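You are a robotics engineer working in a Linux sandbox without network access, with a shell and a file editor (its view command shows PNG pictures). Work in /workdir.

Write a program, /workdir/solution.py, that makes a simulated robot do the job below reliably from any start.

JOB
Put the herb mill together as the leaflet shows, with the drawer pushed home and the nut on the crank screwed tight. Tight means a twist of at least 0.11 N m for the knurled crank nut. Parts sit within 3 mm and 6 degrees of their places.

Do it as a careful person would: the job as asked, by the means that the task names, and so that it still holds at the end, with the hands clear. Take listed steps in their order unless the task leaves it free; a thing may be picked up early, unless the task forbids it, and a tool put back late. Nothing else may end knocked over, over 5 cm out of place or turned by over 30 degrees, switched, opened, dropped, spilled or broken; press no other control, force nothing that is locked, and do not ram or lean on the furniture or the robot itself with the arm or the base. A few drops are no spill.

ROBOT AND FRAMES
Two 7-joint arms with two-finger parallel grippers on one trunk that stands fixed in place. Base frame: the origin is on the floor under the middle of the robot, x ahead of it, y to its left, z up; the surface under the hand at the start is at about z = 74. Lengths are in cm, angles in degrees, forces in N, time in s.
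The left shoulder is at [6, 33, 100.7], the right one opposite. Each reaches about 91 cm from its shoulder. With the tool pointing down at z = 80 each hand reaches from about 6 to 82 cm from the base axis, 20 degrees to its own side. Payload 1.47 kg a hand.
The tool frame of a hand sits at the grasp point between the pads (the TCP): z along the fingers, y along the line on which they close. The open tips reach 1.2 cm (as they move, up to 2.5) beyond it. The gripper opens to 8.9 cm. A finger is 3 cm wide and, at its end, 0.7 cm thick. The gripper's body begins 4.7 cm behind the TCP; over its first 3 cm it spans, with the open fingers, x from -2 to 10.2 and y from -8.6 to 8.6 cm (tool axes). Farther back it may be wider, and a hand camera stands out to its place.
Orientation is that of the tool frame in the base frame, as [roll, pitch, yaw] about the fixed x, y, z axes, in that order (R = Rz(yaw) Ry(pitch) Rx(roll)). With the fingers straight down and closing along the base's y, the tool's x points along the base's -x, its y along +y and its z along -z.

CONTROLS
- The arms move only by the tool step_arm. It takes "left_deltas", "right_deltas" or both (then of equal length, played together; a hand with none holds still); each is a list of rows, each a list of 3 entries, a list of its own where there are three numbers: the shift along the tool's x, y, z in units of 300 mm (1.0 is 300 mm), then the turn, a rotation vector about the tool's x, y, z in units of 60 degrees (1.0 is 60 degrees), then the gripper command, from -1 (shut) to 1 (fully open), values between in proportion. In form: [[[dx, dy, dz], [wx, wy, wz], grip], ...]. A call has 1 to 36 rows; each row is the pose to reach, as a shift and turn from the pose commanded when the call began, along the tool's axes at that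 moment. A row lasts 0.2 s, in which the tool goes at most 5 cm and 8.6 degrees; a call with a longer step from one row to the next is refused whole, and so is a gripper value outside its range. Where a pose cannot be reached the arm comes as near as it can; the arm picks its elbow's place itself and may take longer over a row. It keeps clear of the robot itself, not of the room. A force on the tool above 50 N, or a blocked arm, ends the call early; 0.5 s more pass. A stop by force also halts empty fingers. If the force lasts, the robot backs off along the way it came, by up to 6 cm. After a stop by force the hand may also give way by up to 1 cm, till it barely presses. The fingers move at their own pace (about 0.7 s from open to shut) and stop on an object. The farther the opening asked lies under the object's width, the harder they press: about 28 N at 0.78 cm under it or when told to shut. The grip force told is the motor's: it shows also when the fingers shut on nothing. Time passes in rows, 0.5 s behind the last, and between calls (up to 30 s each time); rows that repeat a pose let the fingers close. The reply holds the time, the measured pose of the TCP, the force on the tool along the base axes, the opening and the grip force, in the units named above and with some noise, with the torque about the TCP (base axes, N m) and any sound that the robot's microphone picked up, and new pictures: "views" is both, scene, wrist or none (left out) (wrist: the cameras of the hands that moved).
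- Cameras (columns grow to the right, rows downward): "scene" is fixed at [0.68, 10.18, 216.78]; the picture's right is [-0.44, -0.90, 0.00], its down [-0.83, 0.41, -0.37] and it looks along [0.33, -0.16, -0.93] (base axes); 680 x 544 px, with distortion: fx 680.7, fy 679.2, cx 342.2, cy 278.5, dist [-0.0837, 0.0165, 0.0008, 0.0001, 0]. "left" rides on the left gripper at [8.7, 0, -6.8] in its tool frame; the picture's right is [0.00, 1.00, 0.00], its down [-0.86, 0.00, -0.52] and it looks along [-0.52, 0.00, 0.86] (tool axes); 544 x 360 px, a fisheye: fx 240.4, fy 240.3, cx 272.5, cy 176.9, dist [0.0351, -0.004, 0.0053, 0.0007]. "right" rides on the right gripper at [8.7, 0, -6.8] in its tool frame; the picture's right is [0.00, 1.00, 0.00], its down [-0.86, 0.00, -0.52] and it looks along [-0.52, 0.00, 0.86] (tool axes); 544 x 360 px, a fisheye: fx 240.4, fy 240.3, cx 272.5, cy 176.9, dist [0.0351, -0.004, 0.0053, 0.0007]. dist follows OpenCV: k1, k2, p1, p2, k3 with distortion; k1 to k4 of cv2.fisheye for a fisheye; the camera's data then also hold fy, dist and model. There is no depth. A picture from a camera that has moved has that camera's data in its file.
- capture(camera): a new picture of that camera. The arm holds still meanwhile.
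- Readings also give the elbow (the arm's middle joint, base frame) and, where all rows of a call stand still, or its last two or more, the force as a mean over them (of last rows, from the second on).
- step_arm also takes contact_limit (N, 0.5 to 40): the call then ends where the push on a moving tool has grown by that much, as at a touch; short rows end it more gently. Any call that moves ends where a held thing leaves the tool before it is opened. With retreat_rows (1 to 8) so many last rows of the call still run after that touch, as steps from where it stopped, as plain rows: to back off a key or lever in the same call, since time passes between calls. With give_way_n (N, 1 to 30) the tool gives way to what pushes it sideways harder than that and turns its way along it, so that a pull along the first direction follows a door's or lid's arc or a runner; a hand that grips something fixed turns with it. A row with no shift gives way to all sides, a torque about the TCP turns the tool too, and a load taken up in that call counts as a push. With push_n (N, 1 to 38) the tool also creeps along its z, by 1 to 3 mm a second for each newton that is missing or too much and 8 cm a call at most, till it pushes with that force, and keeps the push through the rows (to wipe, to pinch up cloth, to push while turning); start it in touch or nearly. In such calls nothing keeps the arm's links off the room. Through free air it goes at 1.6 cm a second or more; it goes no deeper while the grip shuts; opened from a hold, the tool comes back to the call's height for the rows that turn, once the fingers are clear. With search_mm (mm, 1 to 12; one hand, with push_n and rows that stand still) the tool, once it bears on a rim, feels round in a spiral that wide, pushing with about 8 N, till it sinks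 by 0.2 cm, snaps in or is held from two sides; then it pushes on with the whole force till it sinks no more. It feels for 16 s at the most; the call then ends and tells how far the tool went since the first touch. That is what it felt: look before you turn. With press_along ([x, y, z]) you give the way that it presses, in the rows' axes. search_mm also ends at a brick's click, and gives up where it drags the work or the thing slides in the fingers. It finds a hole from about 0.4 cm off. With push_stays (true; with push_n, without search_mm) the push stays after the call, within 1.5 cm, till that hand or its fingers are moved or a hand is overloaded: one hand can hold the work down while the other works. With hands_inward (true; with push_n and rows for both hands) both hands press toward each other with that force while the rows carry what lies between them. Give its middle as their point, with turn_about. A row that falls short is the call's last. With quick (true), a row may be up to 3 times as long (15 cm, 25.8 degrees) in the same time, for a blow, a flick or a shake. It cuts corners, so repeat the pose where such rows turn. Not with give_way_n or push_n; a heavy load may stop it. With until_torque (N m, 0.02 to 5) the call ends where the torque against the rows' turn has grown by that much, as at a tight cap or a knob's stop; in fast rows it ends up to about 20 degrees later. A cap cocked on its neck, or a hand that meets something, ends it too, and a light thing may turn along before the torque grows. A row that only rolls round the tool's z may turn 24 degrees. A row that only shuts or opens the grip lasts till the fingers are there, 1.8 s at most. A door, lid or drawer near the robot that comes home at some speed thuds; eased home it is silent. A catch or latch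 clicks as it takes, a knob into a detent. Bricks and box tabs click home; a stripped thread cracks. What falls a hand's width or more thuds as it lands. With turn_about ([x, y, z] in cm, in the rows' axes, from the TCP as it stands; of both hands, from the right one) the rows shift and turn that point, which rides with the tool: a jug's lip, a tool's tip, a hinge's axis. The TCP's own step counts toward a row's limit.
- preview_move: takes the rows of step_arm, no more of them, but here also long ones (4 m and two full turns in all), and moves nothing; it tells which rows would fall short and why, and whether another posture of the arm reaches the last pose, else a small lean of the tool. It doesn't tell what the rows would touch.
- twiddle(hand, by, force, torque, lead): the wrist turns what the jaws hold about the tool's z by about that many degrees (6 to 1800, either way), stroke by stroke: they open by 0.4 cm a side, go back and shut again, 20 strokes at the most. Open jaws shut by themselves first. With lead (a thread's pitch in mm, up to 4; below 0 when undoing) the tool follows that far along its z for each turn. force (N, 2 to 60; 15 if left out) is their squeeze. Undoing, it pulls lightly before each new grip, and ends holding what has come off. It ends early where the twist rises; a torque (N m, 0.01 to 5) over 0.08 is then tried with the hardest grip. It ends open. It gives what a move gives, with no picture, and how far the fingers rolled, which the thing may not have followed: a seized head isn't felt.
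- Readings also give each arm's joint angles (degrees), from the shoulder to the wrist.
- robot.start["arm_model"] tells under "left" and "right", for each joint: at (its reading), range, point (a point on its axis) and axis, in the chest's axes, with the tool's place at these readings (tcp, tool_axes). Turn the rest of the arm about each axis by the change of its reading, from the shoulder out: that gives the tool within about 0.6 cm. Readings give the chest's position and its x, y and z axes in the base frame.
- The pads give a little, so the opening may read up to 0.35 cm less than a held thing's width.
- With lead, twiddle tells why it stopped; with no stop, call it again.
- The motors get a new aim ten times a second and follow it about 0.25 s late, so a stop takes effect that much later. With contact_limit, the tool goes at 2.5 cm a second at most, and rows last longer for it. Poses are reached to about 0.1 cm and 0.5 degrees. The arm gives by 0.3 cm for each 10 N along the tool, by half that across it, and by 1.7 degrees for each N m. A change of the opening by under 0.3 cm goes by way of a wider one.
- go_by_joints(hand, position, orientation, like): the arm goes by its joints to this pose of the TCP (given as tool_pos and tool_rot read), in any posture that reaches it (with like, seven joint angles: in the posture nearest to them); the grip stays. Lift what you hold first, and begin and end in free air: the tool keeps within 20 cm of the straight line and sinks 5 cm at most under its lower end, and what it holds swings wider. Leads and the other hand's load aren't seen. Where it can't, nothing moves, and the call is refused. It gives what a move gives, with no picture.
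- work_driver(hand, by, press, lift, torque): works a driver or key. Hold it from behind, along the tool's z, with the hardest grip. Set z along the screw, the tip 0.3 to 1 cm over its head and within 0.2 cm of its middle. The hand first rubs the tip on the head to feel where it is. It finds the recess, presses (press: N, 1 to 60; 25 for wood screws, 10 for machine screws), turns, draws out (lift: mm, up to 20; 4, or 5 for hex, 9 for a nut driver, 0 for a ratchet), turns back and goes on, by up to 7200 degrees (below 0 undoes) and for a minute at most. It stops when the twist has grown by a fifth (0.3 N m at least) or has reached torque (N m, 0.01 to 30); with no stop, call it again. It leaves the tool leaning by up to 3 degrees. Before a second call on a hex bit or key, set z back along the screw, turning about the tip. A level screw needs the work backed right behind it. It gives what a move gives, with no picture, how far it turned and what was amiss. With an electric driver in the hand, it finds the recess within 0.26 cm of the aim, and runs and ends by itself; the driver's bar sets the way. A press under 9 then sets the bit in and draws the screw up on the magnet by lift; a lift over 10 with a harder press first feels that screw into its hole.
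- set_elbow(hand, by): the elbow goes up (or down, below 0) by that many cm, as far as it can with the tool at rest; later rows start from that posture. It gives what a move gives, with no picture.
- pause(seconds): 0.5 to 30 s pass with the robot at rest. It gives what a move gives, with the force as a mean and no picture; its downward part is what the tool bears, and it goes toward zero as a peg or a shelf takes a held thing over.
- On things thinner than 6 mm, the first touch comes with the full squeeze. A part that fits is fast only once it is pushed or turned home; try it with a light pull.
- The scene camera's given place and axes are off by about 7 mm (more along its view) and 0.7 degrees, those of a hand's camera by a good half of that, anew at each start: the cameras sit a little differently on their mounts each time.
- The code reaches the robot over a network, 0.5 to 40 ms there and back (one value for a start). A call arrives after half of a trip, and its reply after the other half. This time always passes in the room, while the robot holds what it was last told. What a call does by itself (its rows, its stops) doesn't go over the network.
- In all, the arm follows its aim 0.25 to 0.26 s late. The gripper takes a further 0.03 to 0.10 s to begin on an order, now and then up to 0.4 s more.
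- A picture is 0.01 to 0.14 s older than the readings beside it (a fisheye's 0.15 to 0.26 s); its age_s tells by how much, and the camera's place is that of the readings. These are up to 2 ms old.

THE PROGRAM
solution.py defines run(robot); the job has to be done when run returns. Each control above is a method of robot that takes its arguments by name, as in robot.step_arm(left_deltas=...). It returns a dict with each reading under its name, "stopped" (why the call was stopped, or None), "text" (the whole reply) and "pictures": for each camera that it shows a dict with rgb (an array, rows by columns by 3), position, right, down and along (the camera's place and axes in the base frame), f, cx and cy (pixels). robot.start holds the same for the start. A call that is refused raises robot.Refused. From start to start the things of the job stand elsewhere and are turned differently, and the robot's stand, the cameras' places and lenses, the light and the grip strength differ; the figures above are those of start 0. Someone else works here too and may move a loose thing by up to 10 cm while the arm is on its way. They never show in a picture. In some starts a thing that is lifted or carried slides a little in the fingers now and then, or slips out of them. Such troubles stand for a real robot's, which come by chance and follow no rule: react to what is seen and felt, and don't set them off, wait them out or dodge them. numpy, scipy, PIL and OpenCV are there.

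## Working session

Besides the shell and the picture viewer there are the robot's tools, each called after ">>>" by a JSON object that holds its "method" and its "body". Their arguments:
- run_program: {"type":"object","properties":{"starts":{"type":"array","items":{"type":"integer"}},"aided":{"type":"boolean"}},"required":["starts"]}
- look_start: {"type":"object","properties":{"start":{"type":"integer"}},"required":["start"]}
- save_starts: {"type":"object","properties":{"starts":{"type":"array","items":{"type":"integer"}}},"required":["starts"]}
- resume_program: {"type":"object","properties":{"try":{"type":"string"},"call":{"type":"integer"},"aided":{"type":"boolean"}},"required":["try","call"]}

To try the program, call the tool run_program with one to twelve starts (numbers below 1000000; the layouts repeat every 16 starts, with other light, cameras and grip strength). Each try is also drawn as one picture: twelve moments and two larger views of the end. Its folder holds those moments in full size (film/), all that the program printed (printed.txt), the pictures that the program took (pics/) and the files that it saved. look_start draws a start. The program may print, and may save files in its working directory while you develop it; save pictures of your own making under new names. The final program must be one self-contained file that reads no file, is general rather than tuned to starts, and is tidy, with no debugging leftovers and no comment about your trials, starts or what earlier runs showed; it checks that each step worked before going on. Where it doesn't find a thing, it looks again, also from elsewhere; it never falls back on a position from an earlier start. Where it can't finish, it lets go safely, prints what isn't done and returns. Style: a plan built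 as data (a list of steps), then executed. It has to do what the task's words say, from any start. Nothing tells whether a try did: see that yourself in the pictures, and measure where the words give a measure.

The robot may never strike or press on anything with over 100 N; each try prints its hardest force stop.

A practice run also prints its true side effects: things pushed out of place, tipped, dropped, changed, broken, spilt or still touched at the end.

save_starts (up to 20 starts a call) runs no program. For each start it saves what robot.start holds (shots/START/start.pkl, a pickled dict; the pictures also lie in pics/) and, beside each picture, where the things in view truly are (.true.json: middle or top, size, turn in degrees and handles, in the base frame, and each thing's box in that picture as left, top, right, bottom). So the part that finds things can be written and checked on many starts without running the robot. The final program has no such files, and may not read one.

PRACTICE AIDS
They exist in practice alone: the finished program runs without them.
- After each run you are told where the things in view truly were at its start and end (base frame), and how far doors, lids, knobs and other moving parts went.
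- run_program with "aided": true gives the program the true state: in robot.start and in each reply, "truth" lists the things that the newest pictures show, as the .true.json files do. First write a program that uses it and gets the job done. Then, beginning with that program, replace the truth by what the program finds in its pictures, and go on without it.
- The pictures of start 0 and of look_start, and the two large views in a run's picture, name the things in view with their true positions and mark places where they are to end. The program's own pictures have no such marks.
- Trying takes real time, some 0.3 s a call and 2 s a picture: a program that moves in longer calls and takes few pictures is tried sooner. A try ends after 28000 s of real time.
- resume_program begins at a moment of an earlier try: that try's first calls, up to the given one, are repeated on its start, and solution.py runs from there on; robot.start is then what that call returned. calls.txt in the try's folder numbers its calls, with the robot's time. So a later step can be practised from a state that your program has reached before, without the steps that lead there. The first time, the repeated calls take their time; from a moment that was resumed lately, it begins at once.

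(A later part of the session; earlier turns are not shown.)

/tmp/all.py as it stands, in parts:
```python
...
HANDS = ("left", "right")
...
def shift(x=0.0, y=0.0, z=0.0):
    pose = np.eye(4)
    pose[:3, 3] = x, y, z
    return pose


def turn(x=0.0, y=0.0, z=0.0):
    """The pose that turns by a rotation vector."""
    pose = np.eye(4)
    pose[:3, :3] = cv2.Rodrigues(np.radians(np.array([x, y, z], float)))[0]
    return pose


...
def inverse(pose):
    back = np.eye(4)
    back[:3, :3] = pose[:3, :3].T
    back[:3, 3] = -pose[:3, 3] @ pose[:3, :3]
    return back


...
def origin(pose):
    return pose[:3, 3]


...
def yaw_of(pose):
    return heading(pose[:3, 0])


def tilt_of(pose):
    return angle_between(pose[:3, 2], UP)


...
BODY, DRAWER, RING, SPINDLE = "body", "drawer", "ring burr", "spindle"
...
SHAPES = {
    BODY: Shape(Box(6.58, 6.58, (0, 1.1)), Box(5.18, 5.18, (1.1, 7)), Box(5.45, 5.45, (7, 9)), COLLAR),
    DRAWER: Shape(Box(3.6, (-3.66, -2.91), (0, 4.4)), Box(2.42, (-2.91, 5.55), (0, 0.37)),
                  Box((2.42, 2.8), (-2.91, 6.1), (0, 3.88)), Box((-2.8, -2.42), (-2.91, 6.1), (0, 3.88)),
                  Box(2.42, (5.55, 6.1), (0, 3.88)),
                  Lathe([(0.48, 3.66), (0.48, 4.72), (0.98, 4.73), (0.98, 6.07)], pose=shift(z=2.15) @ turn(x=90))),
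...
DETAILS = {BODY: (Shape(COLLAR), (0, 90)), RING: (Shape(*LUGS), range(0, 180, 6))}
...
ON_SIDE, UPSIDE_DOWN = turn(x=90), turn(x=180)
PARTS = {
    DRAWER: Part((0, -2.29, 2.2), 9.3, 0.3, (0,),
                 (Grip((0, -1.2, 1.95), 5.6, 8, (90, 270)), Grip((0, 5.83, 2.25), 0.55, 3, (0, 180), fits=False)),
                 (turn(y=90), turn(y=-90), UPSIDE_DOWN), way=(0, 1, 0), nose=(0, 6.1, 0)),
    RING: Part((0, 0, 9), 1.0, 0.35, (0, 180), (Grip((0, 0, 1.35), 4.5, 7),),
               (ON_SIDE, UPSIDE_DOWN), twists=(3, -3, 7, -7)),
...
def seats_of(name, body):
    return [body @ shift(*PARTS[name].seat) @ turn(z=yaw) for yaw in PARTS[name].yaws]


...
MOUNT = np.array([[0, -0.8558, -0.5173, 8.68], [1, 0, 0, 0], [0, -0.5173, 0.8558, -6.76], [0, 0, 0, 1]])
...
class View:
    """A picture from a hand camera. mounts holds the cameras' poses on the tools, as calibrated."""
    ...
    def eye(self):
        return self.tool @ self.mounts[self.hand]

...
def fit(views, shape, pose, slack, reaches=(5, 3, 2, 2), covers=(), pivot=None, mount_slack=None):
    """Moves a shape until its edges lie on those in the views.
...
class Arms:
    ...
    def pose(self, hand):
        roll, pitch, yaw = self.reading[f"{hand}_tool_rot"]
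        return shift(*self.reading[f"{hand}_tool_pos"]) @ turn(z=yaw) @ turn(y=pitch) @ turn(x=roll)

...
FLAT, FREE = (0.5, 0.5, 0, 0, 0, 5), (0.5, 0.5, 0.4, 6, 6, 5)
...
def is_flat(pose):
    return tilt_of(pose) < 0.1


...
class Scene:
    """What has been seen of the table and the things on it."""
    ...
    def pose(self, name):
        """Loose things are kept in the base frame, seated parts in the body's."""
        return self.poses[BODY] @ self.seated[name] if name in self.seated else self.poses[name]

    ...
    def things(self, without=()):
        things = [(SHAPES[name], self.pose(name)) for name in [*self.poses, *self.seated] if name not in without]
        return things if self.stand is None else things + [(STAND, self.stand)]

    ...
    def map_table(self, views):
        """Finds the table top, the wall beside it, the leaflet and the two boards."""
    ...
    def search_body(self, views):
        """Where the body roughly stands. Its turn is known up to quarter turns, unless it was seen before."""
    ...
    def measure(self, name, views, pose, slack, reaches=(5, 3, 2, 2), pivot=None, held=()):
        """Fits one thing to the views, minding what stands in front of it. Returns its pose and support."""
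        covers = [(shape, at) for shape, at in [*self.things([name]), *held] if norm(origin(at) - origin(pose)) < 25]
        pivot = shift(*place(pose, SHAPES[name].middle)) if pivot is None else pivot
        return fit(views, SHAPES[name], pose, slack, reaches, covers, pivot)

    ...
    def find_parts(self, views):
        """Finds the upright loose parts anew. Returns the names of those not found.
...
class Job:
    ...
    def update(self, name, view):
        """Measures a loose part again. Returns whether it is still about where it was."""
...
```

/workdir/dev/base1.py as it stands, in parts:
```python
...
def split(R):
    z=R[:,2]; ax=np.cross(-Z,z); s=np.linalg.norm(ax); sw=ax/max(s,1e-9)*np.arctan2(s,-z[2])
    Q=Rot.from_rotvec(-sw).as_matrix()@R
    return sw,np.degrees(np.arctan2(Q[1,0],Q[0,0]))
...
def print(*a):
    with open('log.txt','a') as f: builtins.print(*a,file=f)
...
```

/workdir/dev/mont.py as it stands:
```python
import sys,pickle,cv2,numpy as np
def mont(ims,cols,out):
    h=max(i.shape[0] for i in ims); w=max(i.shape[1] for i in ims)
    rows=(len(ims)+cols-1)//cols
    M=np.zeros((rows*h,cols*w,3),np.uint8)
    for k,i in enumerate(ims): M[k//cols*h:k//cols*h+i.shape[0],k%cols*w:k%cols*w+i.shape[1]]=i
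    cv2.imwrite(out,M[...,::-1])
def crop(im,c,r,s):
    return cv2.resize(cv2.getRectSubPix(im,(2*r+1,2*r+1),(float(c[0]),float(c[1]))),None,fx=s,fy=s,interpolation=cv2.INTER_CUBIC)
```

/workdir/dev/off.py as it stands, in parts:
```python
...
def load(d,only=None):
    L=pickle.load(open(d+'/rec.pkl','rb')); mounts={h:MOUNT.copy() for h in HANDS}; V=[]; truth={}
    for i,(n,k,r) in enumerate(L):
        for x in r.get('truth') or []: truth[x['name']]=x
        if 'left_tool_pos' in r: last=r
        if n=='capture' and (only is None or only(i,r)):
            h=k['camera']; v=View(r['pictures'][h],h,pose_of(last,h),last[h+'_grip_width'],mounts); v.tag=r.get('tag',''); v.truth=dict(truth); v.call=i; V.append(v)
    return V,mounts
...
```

View /tmp/a.png

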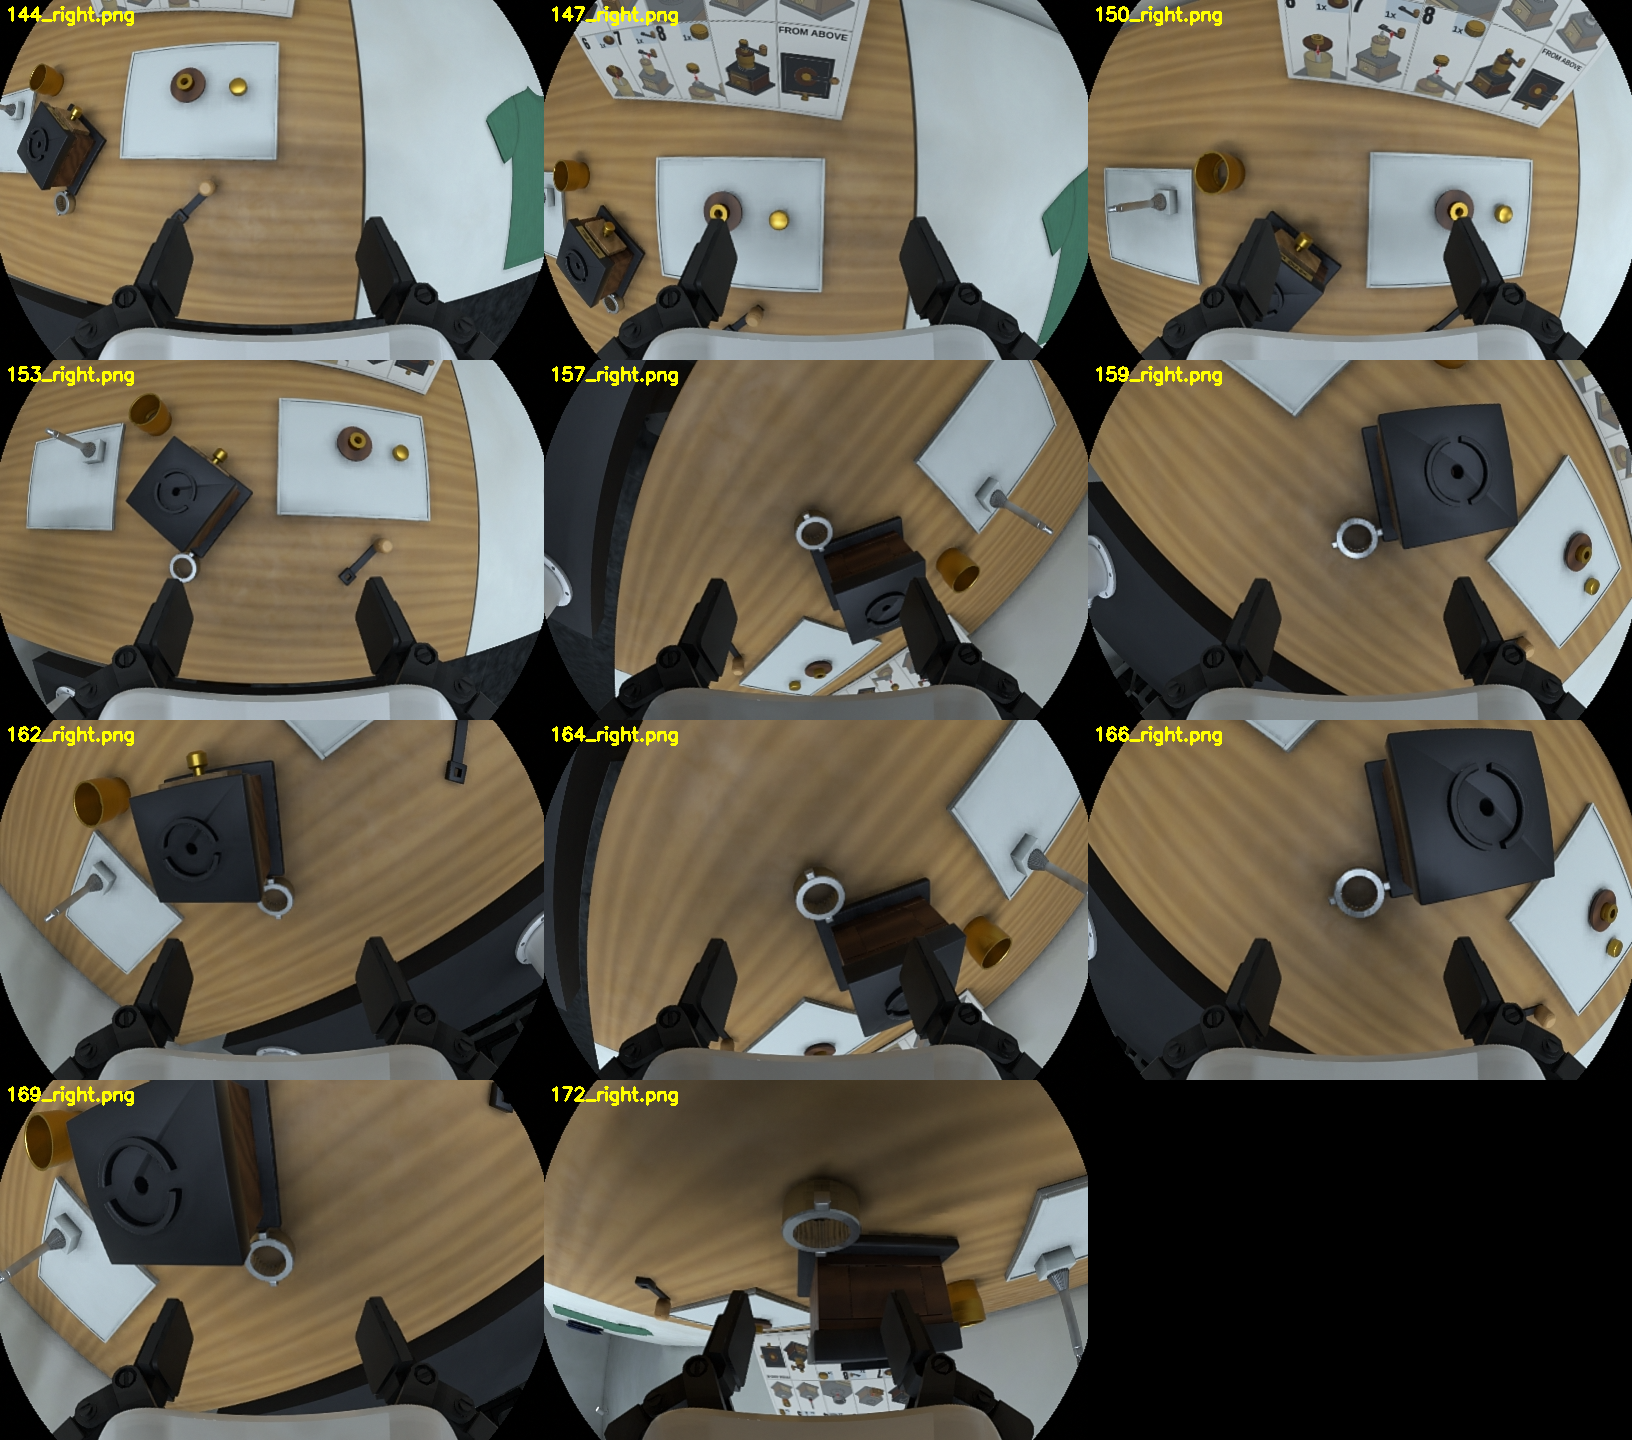

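View /tmp/b.png

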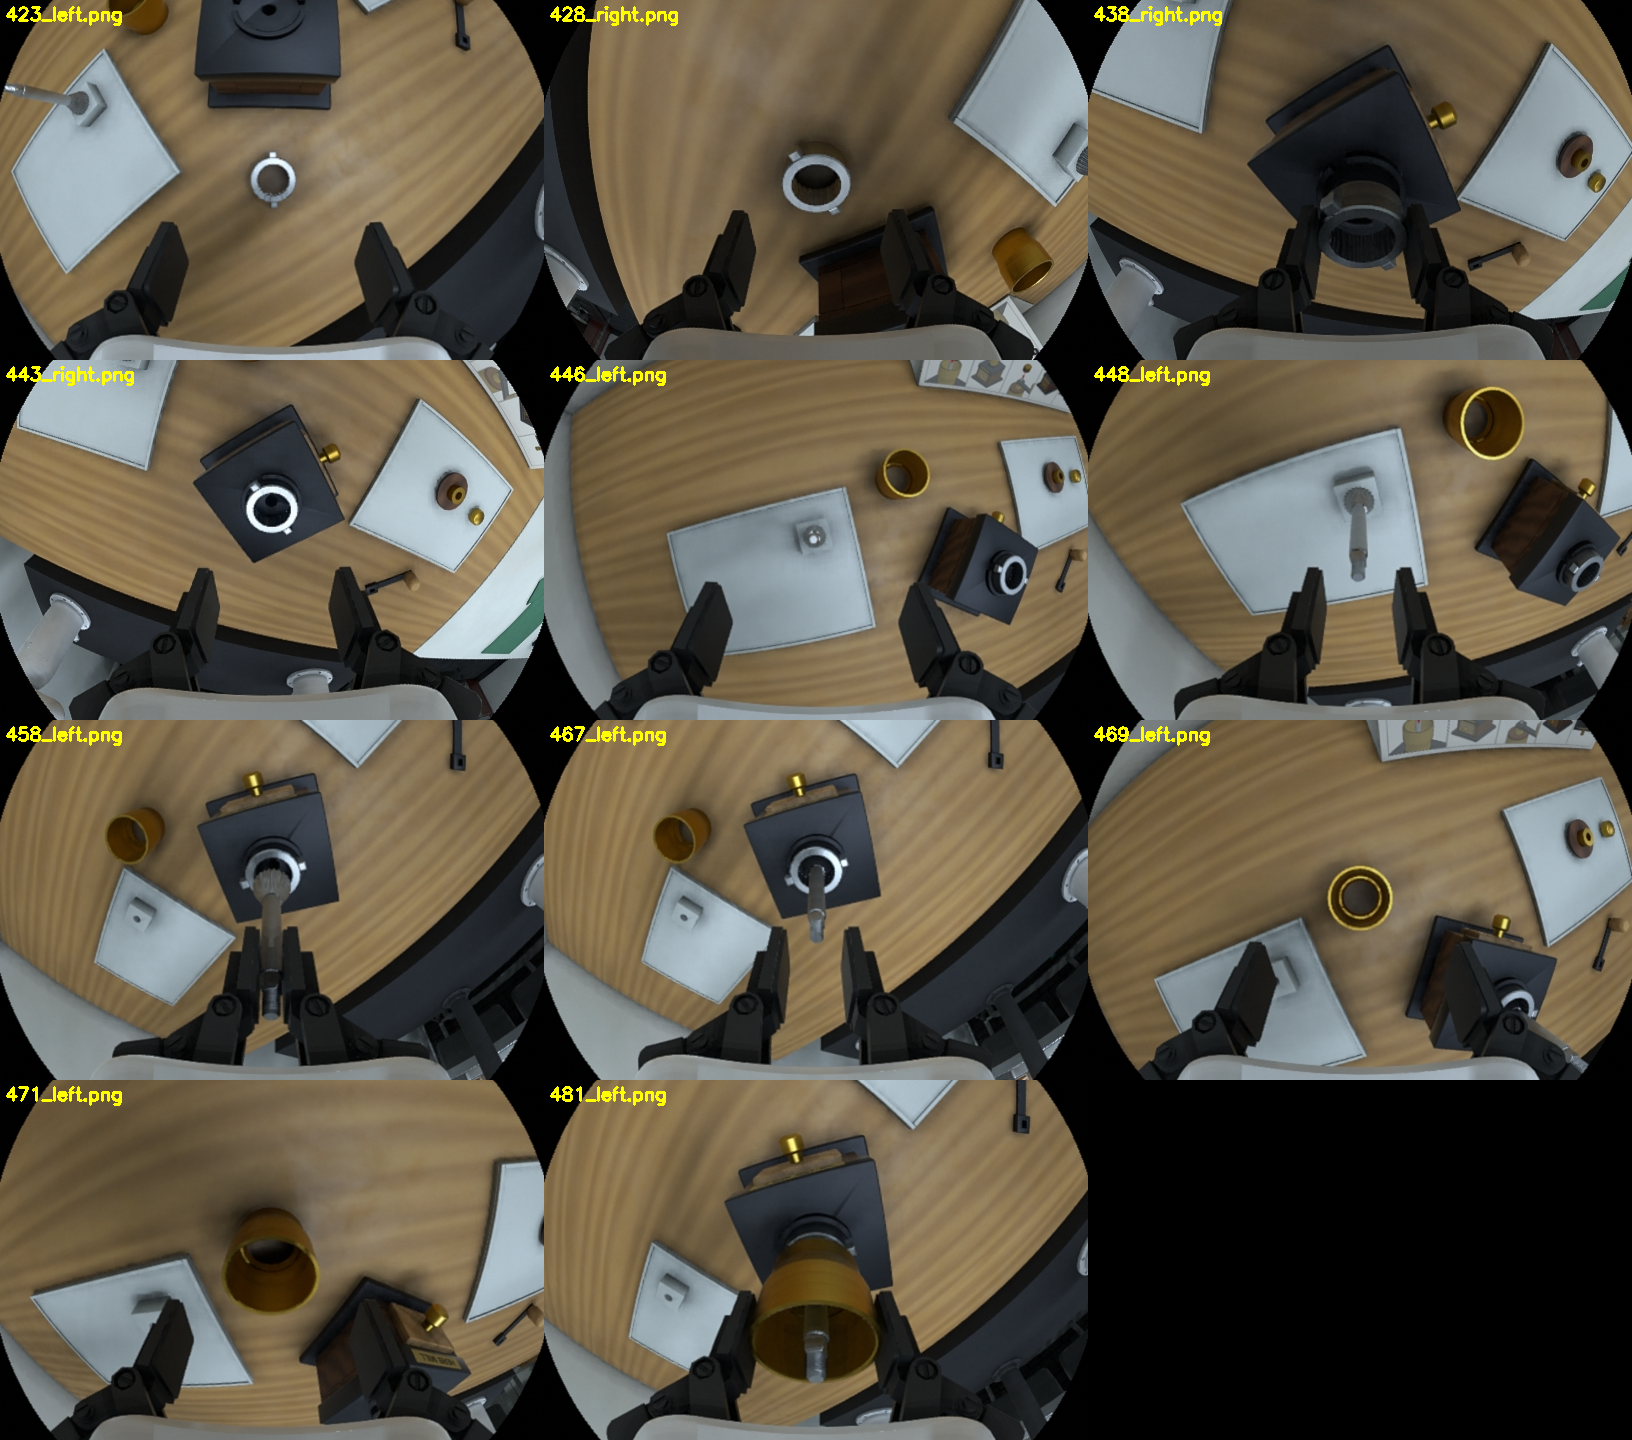

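```bash
cd /workdir && cat dev/off.py; cat dev/harness.py; cat build.sh; ls dev; ls runs | wc -l; ls runs/*/rec.pkl | wc -l; nproc
```

```text
import pickle,glob,sys,time,json,os
sys.path.insert(0,'/workdir/dev')
_src=''.join(open(f).read() for f in sorted(glob.glob('/workdir/src/[1-9]*.py')))
exec(compile(_src,'/tmp/all.py','exec')); open('/tmp/all.py','w').write(_src)
from mont import mont
np.set_printoptions(precision=2, suppress=True, linewidth=200)
TRUE = {BODY: 'herb mill body', DRAWER: 'powder drawer', RING: 'ring burr', SPINDLE: 'burr spindle', HOPPER: 'brass hopper', COVER: 'hopper cover', CRANK: 'mill crank', NUT: 'knurled crank nut'}
PERIOD={BODY:360,DRAWER:360,RING:180,SPINDLE:90,HOPPER:1e-3,COVER:1e-3,CRANK:360,NUT:1e-3}
def true_pose(name,truth):
    t = truth.get(TRUE.get(name,name))
    if t is None: return None
    return standing(*t['centre'][:2], t['yaw'], t['foot_top_z'][0]) @ shift(x=-3.7 * (name == CRANK))
def pose_of(r,hand):
    a,b,c=r[hand+'_tool_rot']; return shift(*r[hand+'_tool_pos'])@turn(z=c)@turn(y=b)@turn(x=a)
def load(d,only=None):
    L=pickle.load(open(d+'/rec.pkl','rb')); mounts={h:MOUNT.copy() for h in HANDS}; V=[]; truth={}
    for i,(n,k,r) in enumerate(L):
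        for x in r.get('truth') or []: truth[x['name']]=x
        if 'left_tool_pos' in r: last=r
        if n=='capture' and (only is None or only(i,r)):
            h=k['camera']; v=View(r['pictures'][h],h,pose_of(last,h),last[h+'_grip_width'],mounts); v.tag=r.get('tag',''); v.truth=dict(truth); v.call=i; V.append(v)
    return V,mounts
def err(name,pose,truth):
    T=true_pose(name,truth); return np.r_[origin(pose)-origin(T),wrap(yaw_of(pose)-yaw_of(T),PERIOD[name]),tilt_of(pose)-truth[TRUE[name]]['tilt']]
def overlay(v,items,size=400,covers=(),full=False,gamma=.7):
    U=[];C=[]
    for shape,pose in items:
        p,g,gap,cl=v.match(shape,pose,2,covers); U.append(v.project(p)); C.append(cl*np.exp(-.5*(gap/.8)**2))
    u=np.vstack(U); c=np.concatenate(C); rgb=v.lens['rgb']
    if full or not len(u): im=cv2.resize(rgb,None,fx=size/544,fy=size/544,interpolation=cv2.INTER_CUBIC); q=(u+.5)*size/544-.5
    else:
        lo,hi=u.min(0),u.max(0); ctr=np.round((lo+hi)/2); r=int((hi-lo).max()/2+8); k=size/(2*r+1)
        im=cv2.resize(cv2.getRectSubPix(rgb,(2*r+1,2*r+1),tuple(map(float,ctr))),(size,size),interpolation=cv2.INTER_CUBIC); q=(u-ctr+r+.5)*k-.5
    im=(255*(im/255.)**gamma).astype(np.uint8)
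    for a,w in zip(q,c): cv2.circle(im,(int(round(a[0]*8)),int(round(a[1]*8))),9,(int(255*(1-w)),int(255*w),0),-1,cv2.LINE_AA,3)
    return im
COL=sorted(glob.glob('/workdir/runs/01[34]_start*'))


# ======== DEV HARNESS
import pickle as _pk, time as _tm, builtins as _bi, traceback as _tb, sys as _sys
np.set_printoptions(precision=2, suppress=True, linewidth=200)
def _ctx():
    f = _sys._getframe(); n = []
    while f:
        if hasattr(Job, f.f_code.co_name) and f.f_code.co_name not in ('__init__', 'travel', 'bring'): n.append(f.f_code.co_name)
        f = f.f_back
    return '/'.join(n[::-1][-3:])
class Rec:
    def __init__(s, r):
        s.r = r; s.Refused = r.Refused; s.start = r.start; s.log = [('start', {}, r.start)]; s.truth = {}; s.t = 0; s.t0 = _tm.time(); s.note(r.start); s.meas = []
    def note(s, rep):
        for x in rep.get('truth') or []: s.truth[x['name']] = x
        s.t = rep.get('time', s.t)
    def __getattr__(s, n):
        def f(**k):
            rep = getattr(s.r, n)(**k); s.note(rep); rep['tag'] = _ctx(); s.log.append((n, k, rep))
            if n != 'capture':
                extra = [l.split('; the commanded')[0][:150] for l in rep['text'].split('\n') if not l.startswith(('left_', 'right_', 'chest', 'time', 'pictures')) and 'so far' not in l and 'joints allow' not in l and l.strip()]
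                o = {a: b for a, b in k.items() if 'deltas' not in a and a not in ('position', 'orientation', 'like')}
                hs = [h for h in HANDS if h + '_deltas' in k or k.get('hand') == h]
                if o or extra or any(norm(rep[h + '_ft_force']) > 4 for h in HANDS):
                    print('     ', n[:4], rep['tag'], o, *[f"{h[0]} {np.array(rep[h + '_tool_pos'])} F{rep[h + '_ft_force']} w{rep[h + '_grip_width']}" for h in hs], extra)
            return rep
        return f
    def save(s):
        _pk.dump(s.log, open('rec.pkl', 'wb')); _pk.dump(s.meas, open('meas.pkl', 'wb'))
REC = None
def print(*a):
    with open('log.txt', 'a') as f: _bi.print(f"[{REC.t:4.0f} #{len(REC.log)-1}]", *a, file=f)
    if len(a) == 1: _bi.print(f"[{REC.t:.0f}]", *a)
TRUE = {BODY: 'herb mill body', DRAWER: 'powder drawer', RING: 'ring burr', SPINDLE: 'burr spindle', HOPPER: 'brass hopper', COVER: 'hopper cover', CRANK: 'mill crank', NUT: 'knurled crank nut'}
PERIOD = {BODY: 360, DRAWER: 360, RING: 180, SPINDLE: 90, HOPPER: 1e-3, COVER: 1e-3, CRANK: 360, NUT: 1e-3}
def true_pose(name):
    t = REC.truth.get(TRUE[name])
    if t is None: return None
    return standing(*t['centre'][:2], t['yaw'], t['foot_top_z'][0]) @ shift(x=-3.7 * (name == CRANK))
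def _err(name, pose):
    T = true_pose(name)
    if T is None or pose is None: return ''
    return f"err {np.r_[origin(pose) - origin(T), wrap(yaw_of(pose) - yaw_of(T), PERIOD[name])]} truetilt {REC.truth[TRUE[name]]['tilt']}"
def _spy(cls, name, after=None, before=None):
    f = getattr(cls, name)
    def g(*a, **k):
        if before: before(*a, **k)
        r = f(*a, **k)
        if after: after(r, *a, **k)
        return r
    setattr(cls, name, g)
def _measure(r, s, name, views, pose, slack, *a, **k):
    who = _sys._getframe(2).f_code.co_name
    if who in ('find_part', '<lambda>', 'match'): return
    REC.meas.append((len(REC.log) - 1, who, name, pose, slack, r, dict(s.poses), dict(s.seated), dict(views[0].mounts), s.stand))
    print('   measure', who, name, f'{r[1]:.2f}', origin(r[0]), f'yaw {yaw_of(r[0]):.1f} tilt {tilt_of(r[0]):.1f} moved', origin(r[0]) - origin(pose), _err(name, r[0]))
_spy(Scene, 'measure', _measure)
def _found(tag, name, r):
    print('   ' + tag, name, f'{r[0]:.2f}', f'{place(r[1], SHAPES[name].middle)} tilt {tilt_of(r[1]):.0f}', _err(name, r[1]) if tilt_of(r[1]) < 20 else REC.truth.get(TRUE[name]) and [REC.truth[TRUE[name]][k] for k in ('centre', 'tilt')])
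_spy(Scene, 'find_part', lambda r, s, name, *a: r[1] is not None and _found('found', name, r))
def _scr(r, s, name, views, point=None, radius=0):
    for h in r[:2]: _found(f'HUNT {len(views)}v r{radius} score {h[0]:.2f}', name, h[1:])
    REC.meas.append((len(REC.log) - 1, 'hunt', name, point, radius, r, dict(s.poses), dict(s.seated), dict(views[0].mounts), s.stand, len(views)))
_spy(Scene, 'hunt', _scr)
_spy(Scene, 'suspects', lambda r, s, name, v: print('   SUSPECTS', name, np.array(r).round().tolist(), s.fallen.get(name), REC.truth.get(TRUE[name], {}).get('centre')))
def _dump(s, *a):
    _pk.dump((s.scene.__dict__, dict(s.mounts)), open(f'scene{len(REC.log) - 1}.pkl', 'wb'))
_spy(Job, 'recover', None, _dump)
_spy(Job, 'study_body', lambda r, s, *a: print('   body', origin(s.scene.pose(BODY)), round(yaw_of(s.scene.pose(BODY)), 1), _err(BODY, s.scene.pose(BODY))))
_spy(Job, 'pick', lambda r, s, name, goals, fitting: print('  PICK', name, fitting, r and f'{s.held.hand} lean {tilt_of(turn(x=180) @ s.held.tool):.0f} twist {twist(s.held.hand, s.arms.aim[s.held.hand]):.0f} w {s.arms.width(s.held.hand)} goal {origin(s.held.goal)} {s.arms.reading[s.held.hand + "_joint angles"]}', _err(name, s.arms.pose(s.held.hand) @ inverse(s.held.tool)) if r else ''))
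_spy(Job, 'insert', lambda r, s, seat, *a, **k: print('  INSERTED', s.held.name, origin(inverse(seat) @ s.arms.pose(s.held.hand) @ inverse(s.held.tool))))
_spy(Job, 'draw_body', None, lambda s, site, hand, *a: print('  DRAW', hand, origin(s.scene.pose(BODY)), '->', origin(site)))
for _n in ('survey', 'recover', 'slide_drawer_in', 'push_drawer_home', 'mount', 'start_nut', 'tighten_nut', 'turn_crank', 'inspect', 'set_aside'):
    _spy(Job, _n, None, lambda s, *a, _n=_n: print(' STEP', _n, a[0] if a else '', f'real {_tm.time() - REC.t0:.0f}'))
_spy(Job, 'put_down', None, lambda s: print('  PUT', s.held.name, origin(s.held.goal), round(tilt_of(s.held.goal))))
PLAN = [Step(p.task, getattr(Job, p.skill.__name__), p.arguments) for p in PLAN]
_run = run
def run(robot):
    global REC
    REC = Rec(robot)
    try: _run(REC)
    except Exception: print(_tb.format_exc()); raise
    finally: print('end', ''); REC.save()
#!/bin/bash
cd /workdir
cat src/1_core.py src/2_shapes.py src/2b_parts.py src/3_vision.py src/3b_hunt.py src/4_arms.py src/5_scene.py src/6_planning.py src/7_job.py > solution.py
[ "$1" = dev ] && cat dev/harness.py $2 >> solution.py
python3 -c "import ast;ast.parse(open('solution.py').read())" && wc -l solution.py
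all.sh
base0.py
base1.py
cal.pkl
cal2.pkl
cal3.pkl
col1.py
elb.py
exp1.py
exp2.py
exp3.py
exp4.py
exp5.py
exp6.py
exp7.py
exp8.py
exp_drop.py
exp_hand.py
fake.py
fit0.py
geo.py
harness.py
ik.py
kin.py
lay.py
lg.py
lg.sh
lq.sh
m1.py
m2.py
m3.py
m4.py
m5.py
m6.py
m7.py
mont.py
off.py
slips.py
sub.py
t1.py
t10.py
t11.py
t12.py
t13.py
t14.py
t15.py
t16.py
t17.py
t18.py
t19.py
t2.py
t20.py
t21.py
t22.py
t23.py
t24.py
t25.py
t26.py
t27.py
t28.py
t29.py
t3.py
t30.py
t31.py
t32.py
t33.py
t34.py
t35.py
t36.py
t37.py
t38.py
t39.py
t4.py
t5.py
t6.py
t7.py
t8.py
t9.py
x_drag.py
x_rep.py
x_side.py
x_square.py
157
40
2
```

```bash
cd /workdir && cat src/6_planning.py | sed -n 1,230p
```

```text
# ------------------------------------------------------------------------------------- planning

HOVER, TRAVEL_GAP, LAST_STRETCH, SHOVES = 5.0, 2.0, 1.5, (5, 9)
MARGIN_COSTS = {1.5: 0, 0.75: 8, 0.3: 25, 0: 60}
LEANS = (0, 8, 16, 24, 32, 45, 58, 70, 90, 110, 122, 135, 148, 164, 180)
TIPPINGS = (0, 20, 35, 72, 80, 90, 180)
DRAWER_RELEASE = 3.9
BLOCKER_BEARINGS = (105, 95, 115, 85, 125, 75, 135)


def dip(heights, points):
    """How far some points lie under the top of the things on the table."""
    return float(np.max(heights[cells_of(points)] - points[:, 2]))


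def lift_needed(heights, hand, tool, cloud):
    """How far the arm, or a cloud of points that rides with the tool, dips into the things on the table."""
    forearm = forearm_of(hand, tool)
    low = forearm[forearm[:, 2] < TABLE + TALLEST_MILL + 3]
    return dip(heights, np.vstack([place(tool, cloud), low, flank_of(hand, tool)]))


def plan_route(heights, hand, line, cloud, keep_low):
    """Rows that follow a line of poses but pass over everything, straight or in a bow round what is tall."""
    start, goal = line[0], line[-1]
    across = np.cross(origin(goal) - origin(start), UP)
    apart = np.abs(np.subtract.outer(range(len(line)), range(len(line))))
    routes = []
    for bow in (0, 0.2, -0.2, 0.4, -0.4):
        poses = [shift(*bow * np.sin(np.pi * i / (len(line) - 1)) * across) @ pose for i, pose in enumerate(line)]
        levels = np.array([pose[2, 3] for pose in poses])
        floors = np.full(len(poses), min(levels)) if keep_low else levels
        needs = np.maximum(levels + [lift_needed(heights, hand, pose, cloud) + TRAVEL_GAP for pose in poses], floors)
        needs[[0, -1]] = np.maximum(needs[[0, -1]], levels[[0, -1]])
        needs = np.max(needs - 2.5 * np.maximum(apart - 1, 0), axis=1)
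        poses = [shift(z=need - level) @ pose for pose, need, level in zip(poses, needs, levels)]
        beyond = sum(norm(wrist_of(hand, pose)) > MOST_STRETCH or not reachable(hand, pose) for pose in poses)
        routes.append((10 * abs(bow) + np.mean(needs) + np.max(needs) + 3 * beyond, poses))
    poses = min(routes, key=lambda route: route[0])[1]
    stops = [start, poses[0], *poses, poses[-1], goal, goal]
    return [row for a, b in zip(stops, stops[1:]) for row in between(a, b, 4.6, 8.3)]


def aimed(target, distance, orientation):
    """The tool pose in an orientation from which the camera faces a target."""
    eye = orientation @ MOUNT
    return shift(*target - distance * eye[:3, 2] - origin(eye)) @ orientation


def plan_viewpoint(scene, hand, target, distance, subject, turned, lean):
    """The free pose nearest to the wish from which, if at all, nothing but the subject stands before the target."""
    heights, screens = scene.ceiling(), scene.heights(0.5, subject)
    ahead, tools = bearing(hand, target), []
    options = product((0, 2, 4, 7, 10, 14), range(-120, 121, 30), range(0, 70, 5))
    for further, by, tipped in sorted(options, key=lambda o: 4 * o[0] + abs(o[1]) / 3 + abs(o[2] - lean)):
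        tool = aimed(target, distance + further, pointing(ahead + turned + by, leaning(tipped, ahead)))
        if reachable(hand, tool) and lift_needed(heights, hand, tool, hand_cloud(FULL_OPENING)) < -TRAVEL_GAP:
            sight = target + np.linspace(0.12, 1, 60)[:, None] * (origin(tool @ MOUNT) - target)
            if dip(screens, sight) < 0:
                return tool
            tools.append(tool)
    if not tools:
        raise Setback(f"the {hand} hand finds no place to look from")
    return tools[0]


@dataclass
class Grasp:
    """A part in a hand: tool is the tool's pose in the part's frame, goal the pose the part is taken to.

    sag is how much lower than that the part may hang; setbacks counts what has gone wrong since it was taken.
    """
    name: str
    hand: str
    grip: Grip
    tool: np.ndarray
    goal: np.ndarray = None
    sag: float = 0.0
    setbacks: int = 0

    def cloud(self):
        """Points in the tool frame wherever the part is or may come to hang."""
        skin = place(inverse(self.tool), SHAPES[self.name].skin(0.4))
        lower = 2 * skin + (0, 0, self.sag / 2) if self.sag else skin - PARTS[self.name].slide * self.tool[2, :3]
        return np.vstack([skin, lower])

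    def clears_part(self):
        hand = place(self.tool, np.vstack([hand_cloud(self.grip.opening), hand_cloud(self.grip.width + 0.4)]))
        return not SHAPES[self.name].holds(hand[norm(hand) < 14], 0.05).any()


@lru_cache(maxsize=None)
def grasps_of(name, fitting):
    """Each way to hold a part, as (cost, grip, the tool's pose in the part's frame)."""
    part, grasps = PARTS[name], []
    leans = sorted({side * lean for lean in LEANS for side in (1, -1) if lean <= part.lean or not fitting})
    for rank, grip in enumerate(part.grips):
        for yaw, lean, aside, depth in product(grip.yaws, leans, (0, 0.9, -0.9), DEPTHS):
            cost = 12 * rank + 12 * abs(aside) + 25 * (DEPTHS[0] - depth)
            if not fitting or (grip.fits and (lean or not cost)):
                grasps.append((cost, grip, grip.tool(yaw, lean, aside, depth)))
    return grasps


def approach_of(name, goal, fitting):
    """The poses that a part passes on its last stretch to a goal."""
    if not fitting:
        return [goal, shift(z=HOVER) @ goal]
    part = PARTS[name]
    entry = goal @ shift(*-(part.lead_in + 1.5) * np.array(part.way))
    return [goal @ shift(y=-DRAWER_RELEASE) if name == DRAWER else goal, entry, shift(z=LAST_STRETCH) @ entry]


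def can_deliver(hand, grip, tool, poses, heights, spare=0.0):
    return (all(reachable(hand, pose @ tool, spare) for pose in poses)
            and all(lift_needed(heights, hand, pose @ tool, hand_cloud(grip.opening)) < -0.05 for pose in poses))


def can_raise(pose):
    """Whether some hand can take a part that lies on its side from the end that belongs on top."""
    top = heading(pose[:3, 2])
    tool = shift(*origin(pose) + 3 * UP) @ pointing(top, leaning(32, top + 180))
    return any(reachable(hand, shift(z=HOVER) @ tool, 1) for hand in HANDS)


def plan_goal(grasp, goals, heights, fitting, tipping=0):
    """The best of some goals to which a grasp can take its part. tipping tilts the part about the pads."""
    name, hand, tool = grasp.name, grasp.hand, grasp.tool
    if tipping:
        tip_over = min((turn(*side * tipping * tool[:3, 1]) for side in (1, -1)), key=lambda by: (by @ tool)[2, 2])
        if place(resting(name, tip_over) @ tool, hand_cloud(grasp.grip.opening))[:, 2].min() < TABLE:
            return None
        goals = [(cost, lying(name, tip_over, *place(goal, SHAPES[name].middle)[:2], yaw_of(goal)))
                 for cost, goal in goals]
        goals = [(cost, goal) for cost, goal in goals if tipping != 90 or can_raise(goal)]
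    for _, goal in sorted(goals, key=lambda goal: goal[0] + abs(twist(hand, goal[1] @ tool)) / 25):
        if can_deliver(hand, grasp.grip, tool, approach_of(name, goal, fitting), heights):
            return goal
    return None


def free_grasps(scene, name, hands, fitting):
    """The grasps for which there is room where the part lies, best first."""
    pose, options = scene.pose(name), []
    on_axis = norm((origin(pose) - origin(scene.pose(BODY)))[:2]) < 1
    around = {margin: scene.heights(margin, [name, *scene.mill()] if on_axis else [name]) for margin in MARGIN_COSTS}
    for hand, (cost, grip, tool) in product(hands, grasps_of(name, fitting)):
        at = pose @ tool
        if at[2, 2] < -0.5 and abs(at[2, 1]) < 0.5 and reachable(hand, at) and reachable(hand, shift(z=HOVER) @ at):
            cost += angle_between(at[:3, 2], -UP) + 30 * abs(at[2, 1])
            cost += abs(twist(hand, at)) / 25 + norm(wrist_of(hand, at)) / 4
            options += [(cost + extra, margin, Grasp(name, hand, grip, tool)) for margin, extra in MARGIN_COSTS.items()]
    seen = set()
    for _, margin, grasp in sorted(options, key=lambda option: option[0]):
        hand, grip, at, key = grasp.hand, grasp.grip, pose @ grasp.tool, (grasp.hand, id(grasp.tool))
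        clouds = map(hand_cloud, (grip.opening, (grip.opening + grip.width) / 2, grip.width))
        if key not in seen and all(lift_needed(around[margin], hand, at, cloud) < -0.05 for cloud in clouds):
            seen.add(key)
            if grasp.clears_part():
                yield grasp


def plan_grasp(scene, name, goals, fitting):
    """The best grasp that is free both at the part and at one of the goals listed for its hand.

    A part that has fallen over is set down as nearly upright as the hand can turn it in one go.
    """
    heights = scene.heights(0.75, [name, *scene.mill()] if fitting else [name])
    tilt = 0 if fitting or name == SPINDLE else tilt_of(scene.pose(name))
    for tipping in (angle for angle in TIPPINGS if angle < tilt - 30 or angle == 90 * round(tilt / 90)):
        for grasp in free_grasps(scene, name, goals, fitting):
            grasp.goal = plan_goal(grasp, goals[grasp.hand], heights, fitting, tipping)
            if grasp.goal is not None:
                return grasp
    return None


def hands_for(name):
    """The right hand screws the nut, since the left one has to block the crank."""
    return ("right",) if name == NUT else HANDS


def fitters(name, body, heights, spare=0.0):
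    """The hands that can fit a part with the body in a pose."""
    grip = PARTS[name].grips[0]
    upright = [(grip, grip.tool(yaw)) for yaw in grip.yaws]
    seat = seats_of(name, body)[0]
    return [hand for hand in hands_for(name)
            if any(can_deliver(hand, *grasp, approach_of(name, seat, True), heights, spare) for grasp in upright)]


def elbow_room(free):
    """How far each cell is from the nearest one that is not free."""
    return cv2.distanceTransform(np.uint8(free), cv2.DIST_L2, 5) * CELL


def plan_spots(scene, name, site, keep_out):
    """Bare places from which a part can be taken and fitted, for each hand that might bring it there."""
    shape, heights = SHAPES[name], scene.heights(0.75, [name])
    takers = fitters(name, site, scene.heights(0.75, [name, *scene.movable()]))
    attitude = PARTS[name].fallen[0] if name == SPINDLE else np.eye(4)
    grasps = [grasp for grasp in grasps_of(name, True) if (attitude @ grasp[2])[2, 2] < -0.85
              and abs((attitude @ grasp[2])[2, 1]) < 0.1]

    def handy(pose):
        return any(can_deliver(hand, grip, tool, approach_of(name, pose, False), heights, spare=1)
                   and any(reachable(hand, seat @ tool) for seat in seats_of(name, site))
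                   for hand, (_, grip, tool) in product(takers, grasps))

    radius = norm(((shape.points - shape.middle) @ attitude[:3, :3].T)[:, :2]).max()
    room = elbow_room(scene.bare & (heights < TABLE + 0.1) & ~keep_out) - radius
    ranges = {hand: norm((CELLS - SHOULDER[hand])[..., :2]) for hand in HANDS}
    fair = (room > 1.8) & (elbow_room(heights < TABLE + 7) > 12) & (elbow_room(heights < TABLE + WALL_TOP) > 24)
    fair &= np.any([np.abs(ranges[hand] - 48) < 14 for hand in takers], axis=0)
    distances = norm((CELLS - place(scene.pose(name), shape.middle))[..., :2])
    spots = {hand: [] for hand in HANDS}
    for hand in HANDS:
        costs = distances / 4 + 2 * np.maximum(5 - room, 0) + np.abs(ranges[hand] - 52) / 4
        costs[~fair | (np.abs(ranges[hand] - 50) > 16) | (SIDE[hand] * CELLS[..., 1] < 4 - MOST_CROSSING)] = np.inf
        for _ in range(4):
            cell = np.unravel_index(costs.argmin(), GRID)
            if np.isfinite(costs[cell]):
                poses = [lying(name, attitude, *CELLS[cell][:2], yaw) for yaw in range(0, 360, 30)]
                spots[hand] += [(costs[cell], pose) for pose in poses if handy(pose)]
                costs[norm(CELLS - CELLS[cell]) < 7] = np.inf
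        if name == SPINDLE and norm(origin(scene.pose(name)) - origin(scene.stand)) > 1:
            spots[hand] += [(0, scene.stand @ turn(z=yaw)) for yaw in ROUND]
    return spots
```

```bash
cd /workdir/dev && cat > t40.py <<'E'
from off import *
FL=shift(z=2*SHAPES[RING].middle[2])@UPSIDE_DOWN
def test(S,v,pose):
    out=[]
    for way in (pose,pose@FL):
        p,_=S.measure(RING,[v],way,FLAT,(3,2))
        detail,turns=DETAILS[RING]
        tr=[fit([v],detail,p@turn(z=by),(0,0,0,0,0,3),(2,),[*S.things([RING]),(SHAPES[RING],p@turn(z=by))],p) for by in turns]
        p,ls=max(tr,key=lambda t:t[1])
        out+= [S.measure(RING,[v],p,FLAT,(2,2))[1],ls]
    return np.array(out)
if __name__=='__main__':
  for d in sorted(glob.glob('/workdir/runs/*/meas.pkl'))[::-1]:
    d=os.path.dirname(d)
    M=[m for m in pickle.load(open(d+'/meas.pkl','rb')) if m[2]==RING and m[1] in ('update','check_seat') and len(m)>=10]
    if not M: continue
    V,mounts=load(d,lambda i,r:i in [m[0] for m in M])
    for m in M:
        v=[v for v in V if v.call==m[0]]
        if not v or m[5][1]<.4 or not is_flat(m[3]) and m[1]=='update': continue
        v=v[0]; mounts.update(m[8]); S=Scene(); S.poses=dict(m[6]); S.seated=dict(m[7]); S.stand=m[9]
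        t=time.time(); r=test(S,v,m[5][0] if m[1]=='update' else m[3])
        print(os.path.basename(d),m[0],v.tag.split('/')[-2],m[1],r,'diff %.2f'%(r[0]-r[2]),'%.1fs'%(time.time()-t),flush=True)
E
timeout 400 python t40.py > /tmp/t40.txt; sort -k3,4 /tmp/t40.txt | cut -c1-110
```

```text
027_start177 127 look update [0.81 0.83 0.63 0.51] diff 0.18 0.1s
027_start186 100 look update [0.73 0.86 0.58 0.61] diff 0.15 0.1s
027_start188 79 look update [0.9  0.98 0.66 0.77] diff 0.24 0.1s
027_start188 94 look update [0.79 0.89 0.56 0.59] diff 0.23 0.1s
031_start195 50 look update [0.81 0.97 0.65 0.65] diff 0.16 0.1s
031_start196 34 look update [0.83 0.95 0.65 0.69] diff 0.17 0.1s
031_start196 51 look update [0.79 0.83 0.59 0.59] diff 0.20 0.1s
031_start197 109 look update [0.81 0.96 0.6  0.45] diff 0.21 0.1s
031_start197 59 look update [0.8  0.94 0.61 0.73] diff 0.19 0.1s
031_start197 75 look update [0.82 0.9  0.6  0.52] diff 0.22 0.1s
031_start198 100 look update [0.82 0.94 0.6  0.61] diff 0.22 0.1s
031_start198 81 look update [0.82 0.98 0.6  0.61] diff 0.22 0.1s
031_start200 37 look update [0.79 0.84 0.67 0.77] diff 0.12 0.1s
027_start177 146 mount check_seat [0.8  0.7  0.6  0.52] diff 0.20 0.2s
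027_start186 126 mount check_seat [0.8  0.78 0.56 0.52] diff 0.23 0.2s
027_start188 112 mount check_seat [0.81 0.69 0.57 0.48] diff 0.24 0.2s
031_start195 70 mount check_seat [0.84 0.75 0.58 0.51] diff 0.26 0.2s
031_start196 70 mount check_seat [0.84 0.79 0.68 0.58] diff 0.16 0.1s
031_start197 129 mount check_seat [0.79 0.77 0.51 0.43] diff 0.28 0.1s
031_start198 122 mount check_seat [0.79 0.67 0.59 0.54] diff 0.19 0.2s
031_start200 90 mount check_seat [0.76 0.71 0.5  0.44] diff 0.26 0.1s
027_start177 129 pick update [0.69 0.74 0.48 0.3 ] diff 0.21 0.1s
027_start186 102 pick update [0.7  0.77 0.42 0.39] diff 0.28 0.1s
027_start188 81 pick update [0.72 0.74 0.42 0.39] diff 0.29 0.1s
027_start188 96 pick update [0.68 0.76 0.41 0.28] diff 0.27 0.1s
031_start195 52 pick update [0.68 0.6  0.4  0.28] diff 0.28 0.1s
031_start196 36 pick update [0.68 0.68 0.42 0.31] diff 0.26 0.1s
031_start196 53 pick update [0.71 0.79 0.49 0.36] diff 0.22 0.1s
031_start197 111 pick update [0.71 0.66 0.43 0.43] diff 0.27 0.1s
031_start197 61 pick update [0.58 0.62 0.45 0.38] diff 0.13 0.1s
031_start197 77 pick update [0.66 0.6  0.41 0.28] diff 0.25 0.1s
031_start198 104 pick update [0.71 0.79 0.43 0.34] diff 0.28 0.1s
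031_start200 39 pick update [0.67 0.59 0.44 0.35] diff 0.24 0.1s
Traceback (most recent call last):
  File "/workdir/dev/t40.py", line 17, in <module>
    V,mounts=load(d,lambda i,r:i in [m[0] for m in M])
             ~~~~^^^^^^^^^^^^^^^^^^^^^^^^^^^^^^^^^^^^^
  File "/workdir/dev/off.py", line 16, in load
    L=pickle.load(open(d+'/rec.pkl','rb')); mounts={h:MOUNT.copy() for h in HANDS}; V=[]; truth={}
                  ~~~~^^^^^^^^^^^^^^^^^^^
FileNotFoundError: [Errno 2] No such file or directory: '/workdir/runs/025_start177/rec.pkl'
```

```bash
cd /workdir/dev && sed -i "s#glob.glob('/workdir/runs/\*/meas.pkl'))\[::-1\]:#[f for f in glob.glob('/workdir/runs/*/meas.pkl') if os.path.exists(f.replace('meas','rec'))])[::-1]:#" t40.py && timeout 300 python t40.py > /tmp/t40.txt; wc -l /tmp/t40.txt; awk '{print $(NF-1), $0}' /tmp/t40.txt | sort -n | head -8 | cut -c1-120
cat > t41.py <<'E'
from t40 import *
V,_=load('/workdir/runs/031_start197',lambda i,r:i<12)
def cam(p):
    c=np.eye(4); c[:3,:3]=np.array([p['right'],p['down'],p['along']]).T; c[:3,3]=p['position']; return c
given={v.hand:inverse(v.tool)@cam(v.lens) for v in V}
mounts={h:MOUNT.copy() for h in HANDS}
def view(n,w=8.9,run='033_start214'):
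    f=glob.glob(f'/workdir/runs/{run}/pics/{n:03d}_*.png')[0]; h=f.split('_')[-1][:-4]
    p=json.load(open(f[:-3]+'json')); p['rgb']=cv2.imread(f)[...,::-1].copy()
    return View(p,h,cam(p)@inverse(given[h]),w,mounts)
early=[view(n) for n in (8,9,12,13,15,16,19,20)]; allv=early+[view(n) for n in (25,28,30,34,37,39)]
S=Scene(); S.map_table(early); body=S.search_body(early)
for chosen, reaches in ((early, (8, 5, 3)), (allv, (8, 5, 3, 2, 2))):
    body, support = fit(chosen, SHAPES[BODY], body, (1, 1, 0, 0, 0, 5), reaches, mount_slack=6 * [0.4])
print(origin(body),yaw_of(body),support); S.poses[BODY]=body
if __name__=='__main__':
    tour=[view(n) for n in (185,186,188,189,191,192,194,195)]
    S.map_table(tour); S.seated[DRAWER]=shift(*PARTS[DRAWER].seat); print(S.find_parts(tour)); ring=S.pose(RING); print(origin(ring),tilt_of(ring))
    for n,w in [(n,8.9) for n in (200,223,246,268,291,313,336,358,380,401,423)]+[(n,7) for n in (204,227,250,273,295,318,340,362,383,406,428)]:
        v=view(n,w); p,s=S.measure(RING,[v],ring,FLAT,(8,5,3,2,2)); r=test(S,v,p); print(n,w,round(s,2),r,'diff %.2f'%(r[0]-r[2]))
    r=test(S,view(443,6.1),seats_of(RING,body)[0]); print('seat',r,r[0]-r[2])
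E
python t41.py
```

```text
83 /tmp/t40.txt
0.11 021_start133 87 look update [0.9  0.98 0.79 0.74] diff 0.11 0.1s
0.12 031_start200 37 look update [0.79 0.84 0.67 0.77] diff 0.12 0.2s
0.13 022_start168 81 look update [0.81 0.91 0.68 0.8 ] diff 0.13 0.1s
0.13 031_start197 61 pick update [0.58 0.62 0.45 0.38] diff 0.13 0.1s
0.14 020_start115 79 look update [0.84 0.99 0.7  0.77] diff 0.14 0.1s
0.15 027_start186 100 look update [0.73 0.86 0.58 0.61] diff 0.15 0.1s
0.16 016_start97 102 look update [0.83 0.92 0.67 0.72] diff 0.16 0.1s
0.16 031_start195 50 look update [0.81 0.97 0.65 0.65] diff 0.16 0.1s
[53.49 -3.04 74.  ] 51.54987741640554 0.7235180184655683
[]
[42.15  5.28 74.  ] 0.0
200 8.9 0.53 [0.55 0.48 0.79 0.67] diff -0.24
223 8.9 0.5 [0.54 0.48 0.78 0.64] diff -0.24
246 8.9 0.49 [0.51 0.32 0.71 0.63] diff -0.21
268 8.9 0.5 [0.52 0.38 0.74 0.64] diff -0.21
291 8.9 0.5 [0.55 0.4  0.72 0.56] diff -0.17
313 8.9 0.49 [0.54 0.45 0.74 0.6 ] diff -0.20
336 8.9 0.53 [0.55 0.46 0.81 0.72] diff -0.26
358 8.9 0.57 [0.58 0.47 0.82 0.74] diff -0.24
380 8.9 0.47 [0.5  0.4  0.77 0.81] diff -0.27
401 8.9 0.5 [0.52 0.36 0.74 0.7 ] diff -0.22
423 8.9 0.51 [0.61 0.85 0.82 0.76] diff -0.21
204 7 0.37 [0.38 0.3  0.61 0.44] diff -0.23
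227 7 0.37 [0.37 0.28 0.62 0.48] diff -0.24
250 7 0.36 [0.37 0.34 0.59 0.42] diff -0.23
273 7 0.36 [0.37 0.26 0.63 0.49] diff -0.26
295 7 0.39 [0.41 0.31 0.59 0.42] diff -0.18
318 7 0.39 [0.42 0.29 0.61 0.47] diff -0.19
340 7 0.35 [0.38 0.29 0.57 0.4 ] diff -0.20
362 7 0.44 [0.45 0.34 0.63 0.46] diff -0.18
383 7 0.38 [0.4  0.28 0.61 0.45] diff -0.21
406 7 0.34 [0.37 0.26 0.6  0.48] diff -0.24
428 7 0.38 [0.4  0.26 0.64 0.49] diff -0.24
seat [0.54 0.63 0.72 0.58] -0.18197516870204444
```

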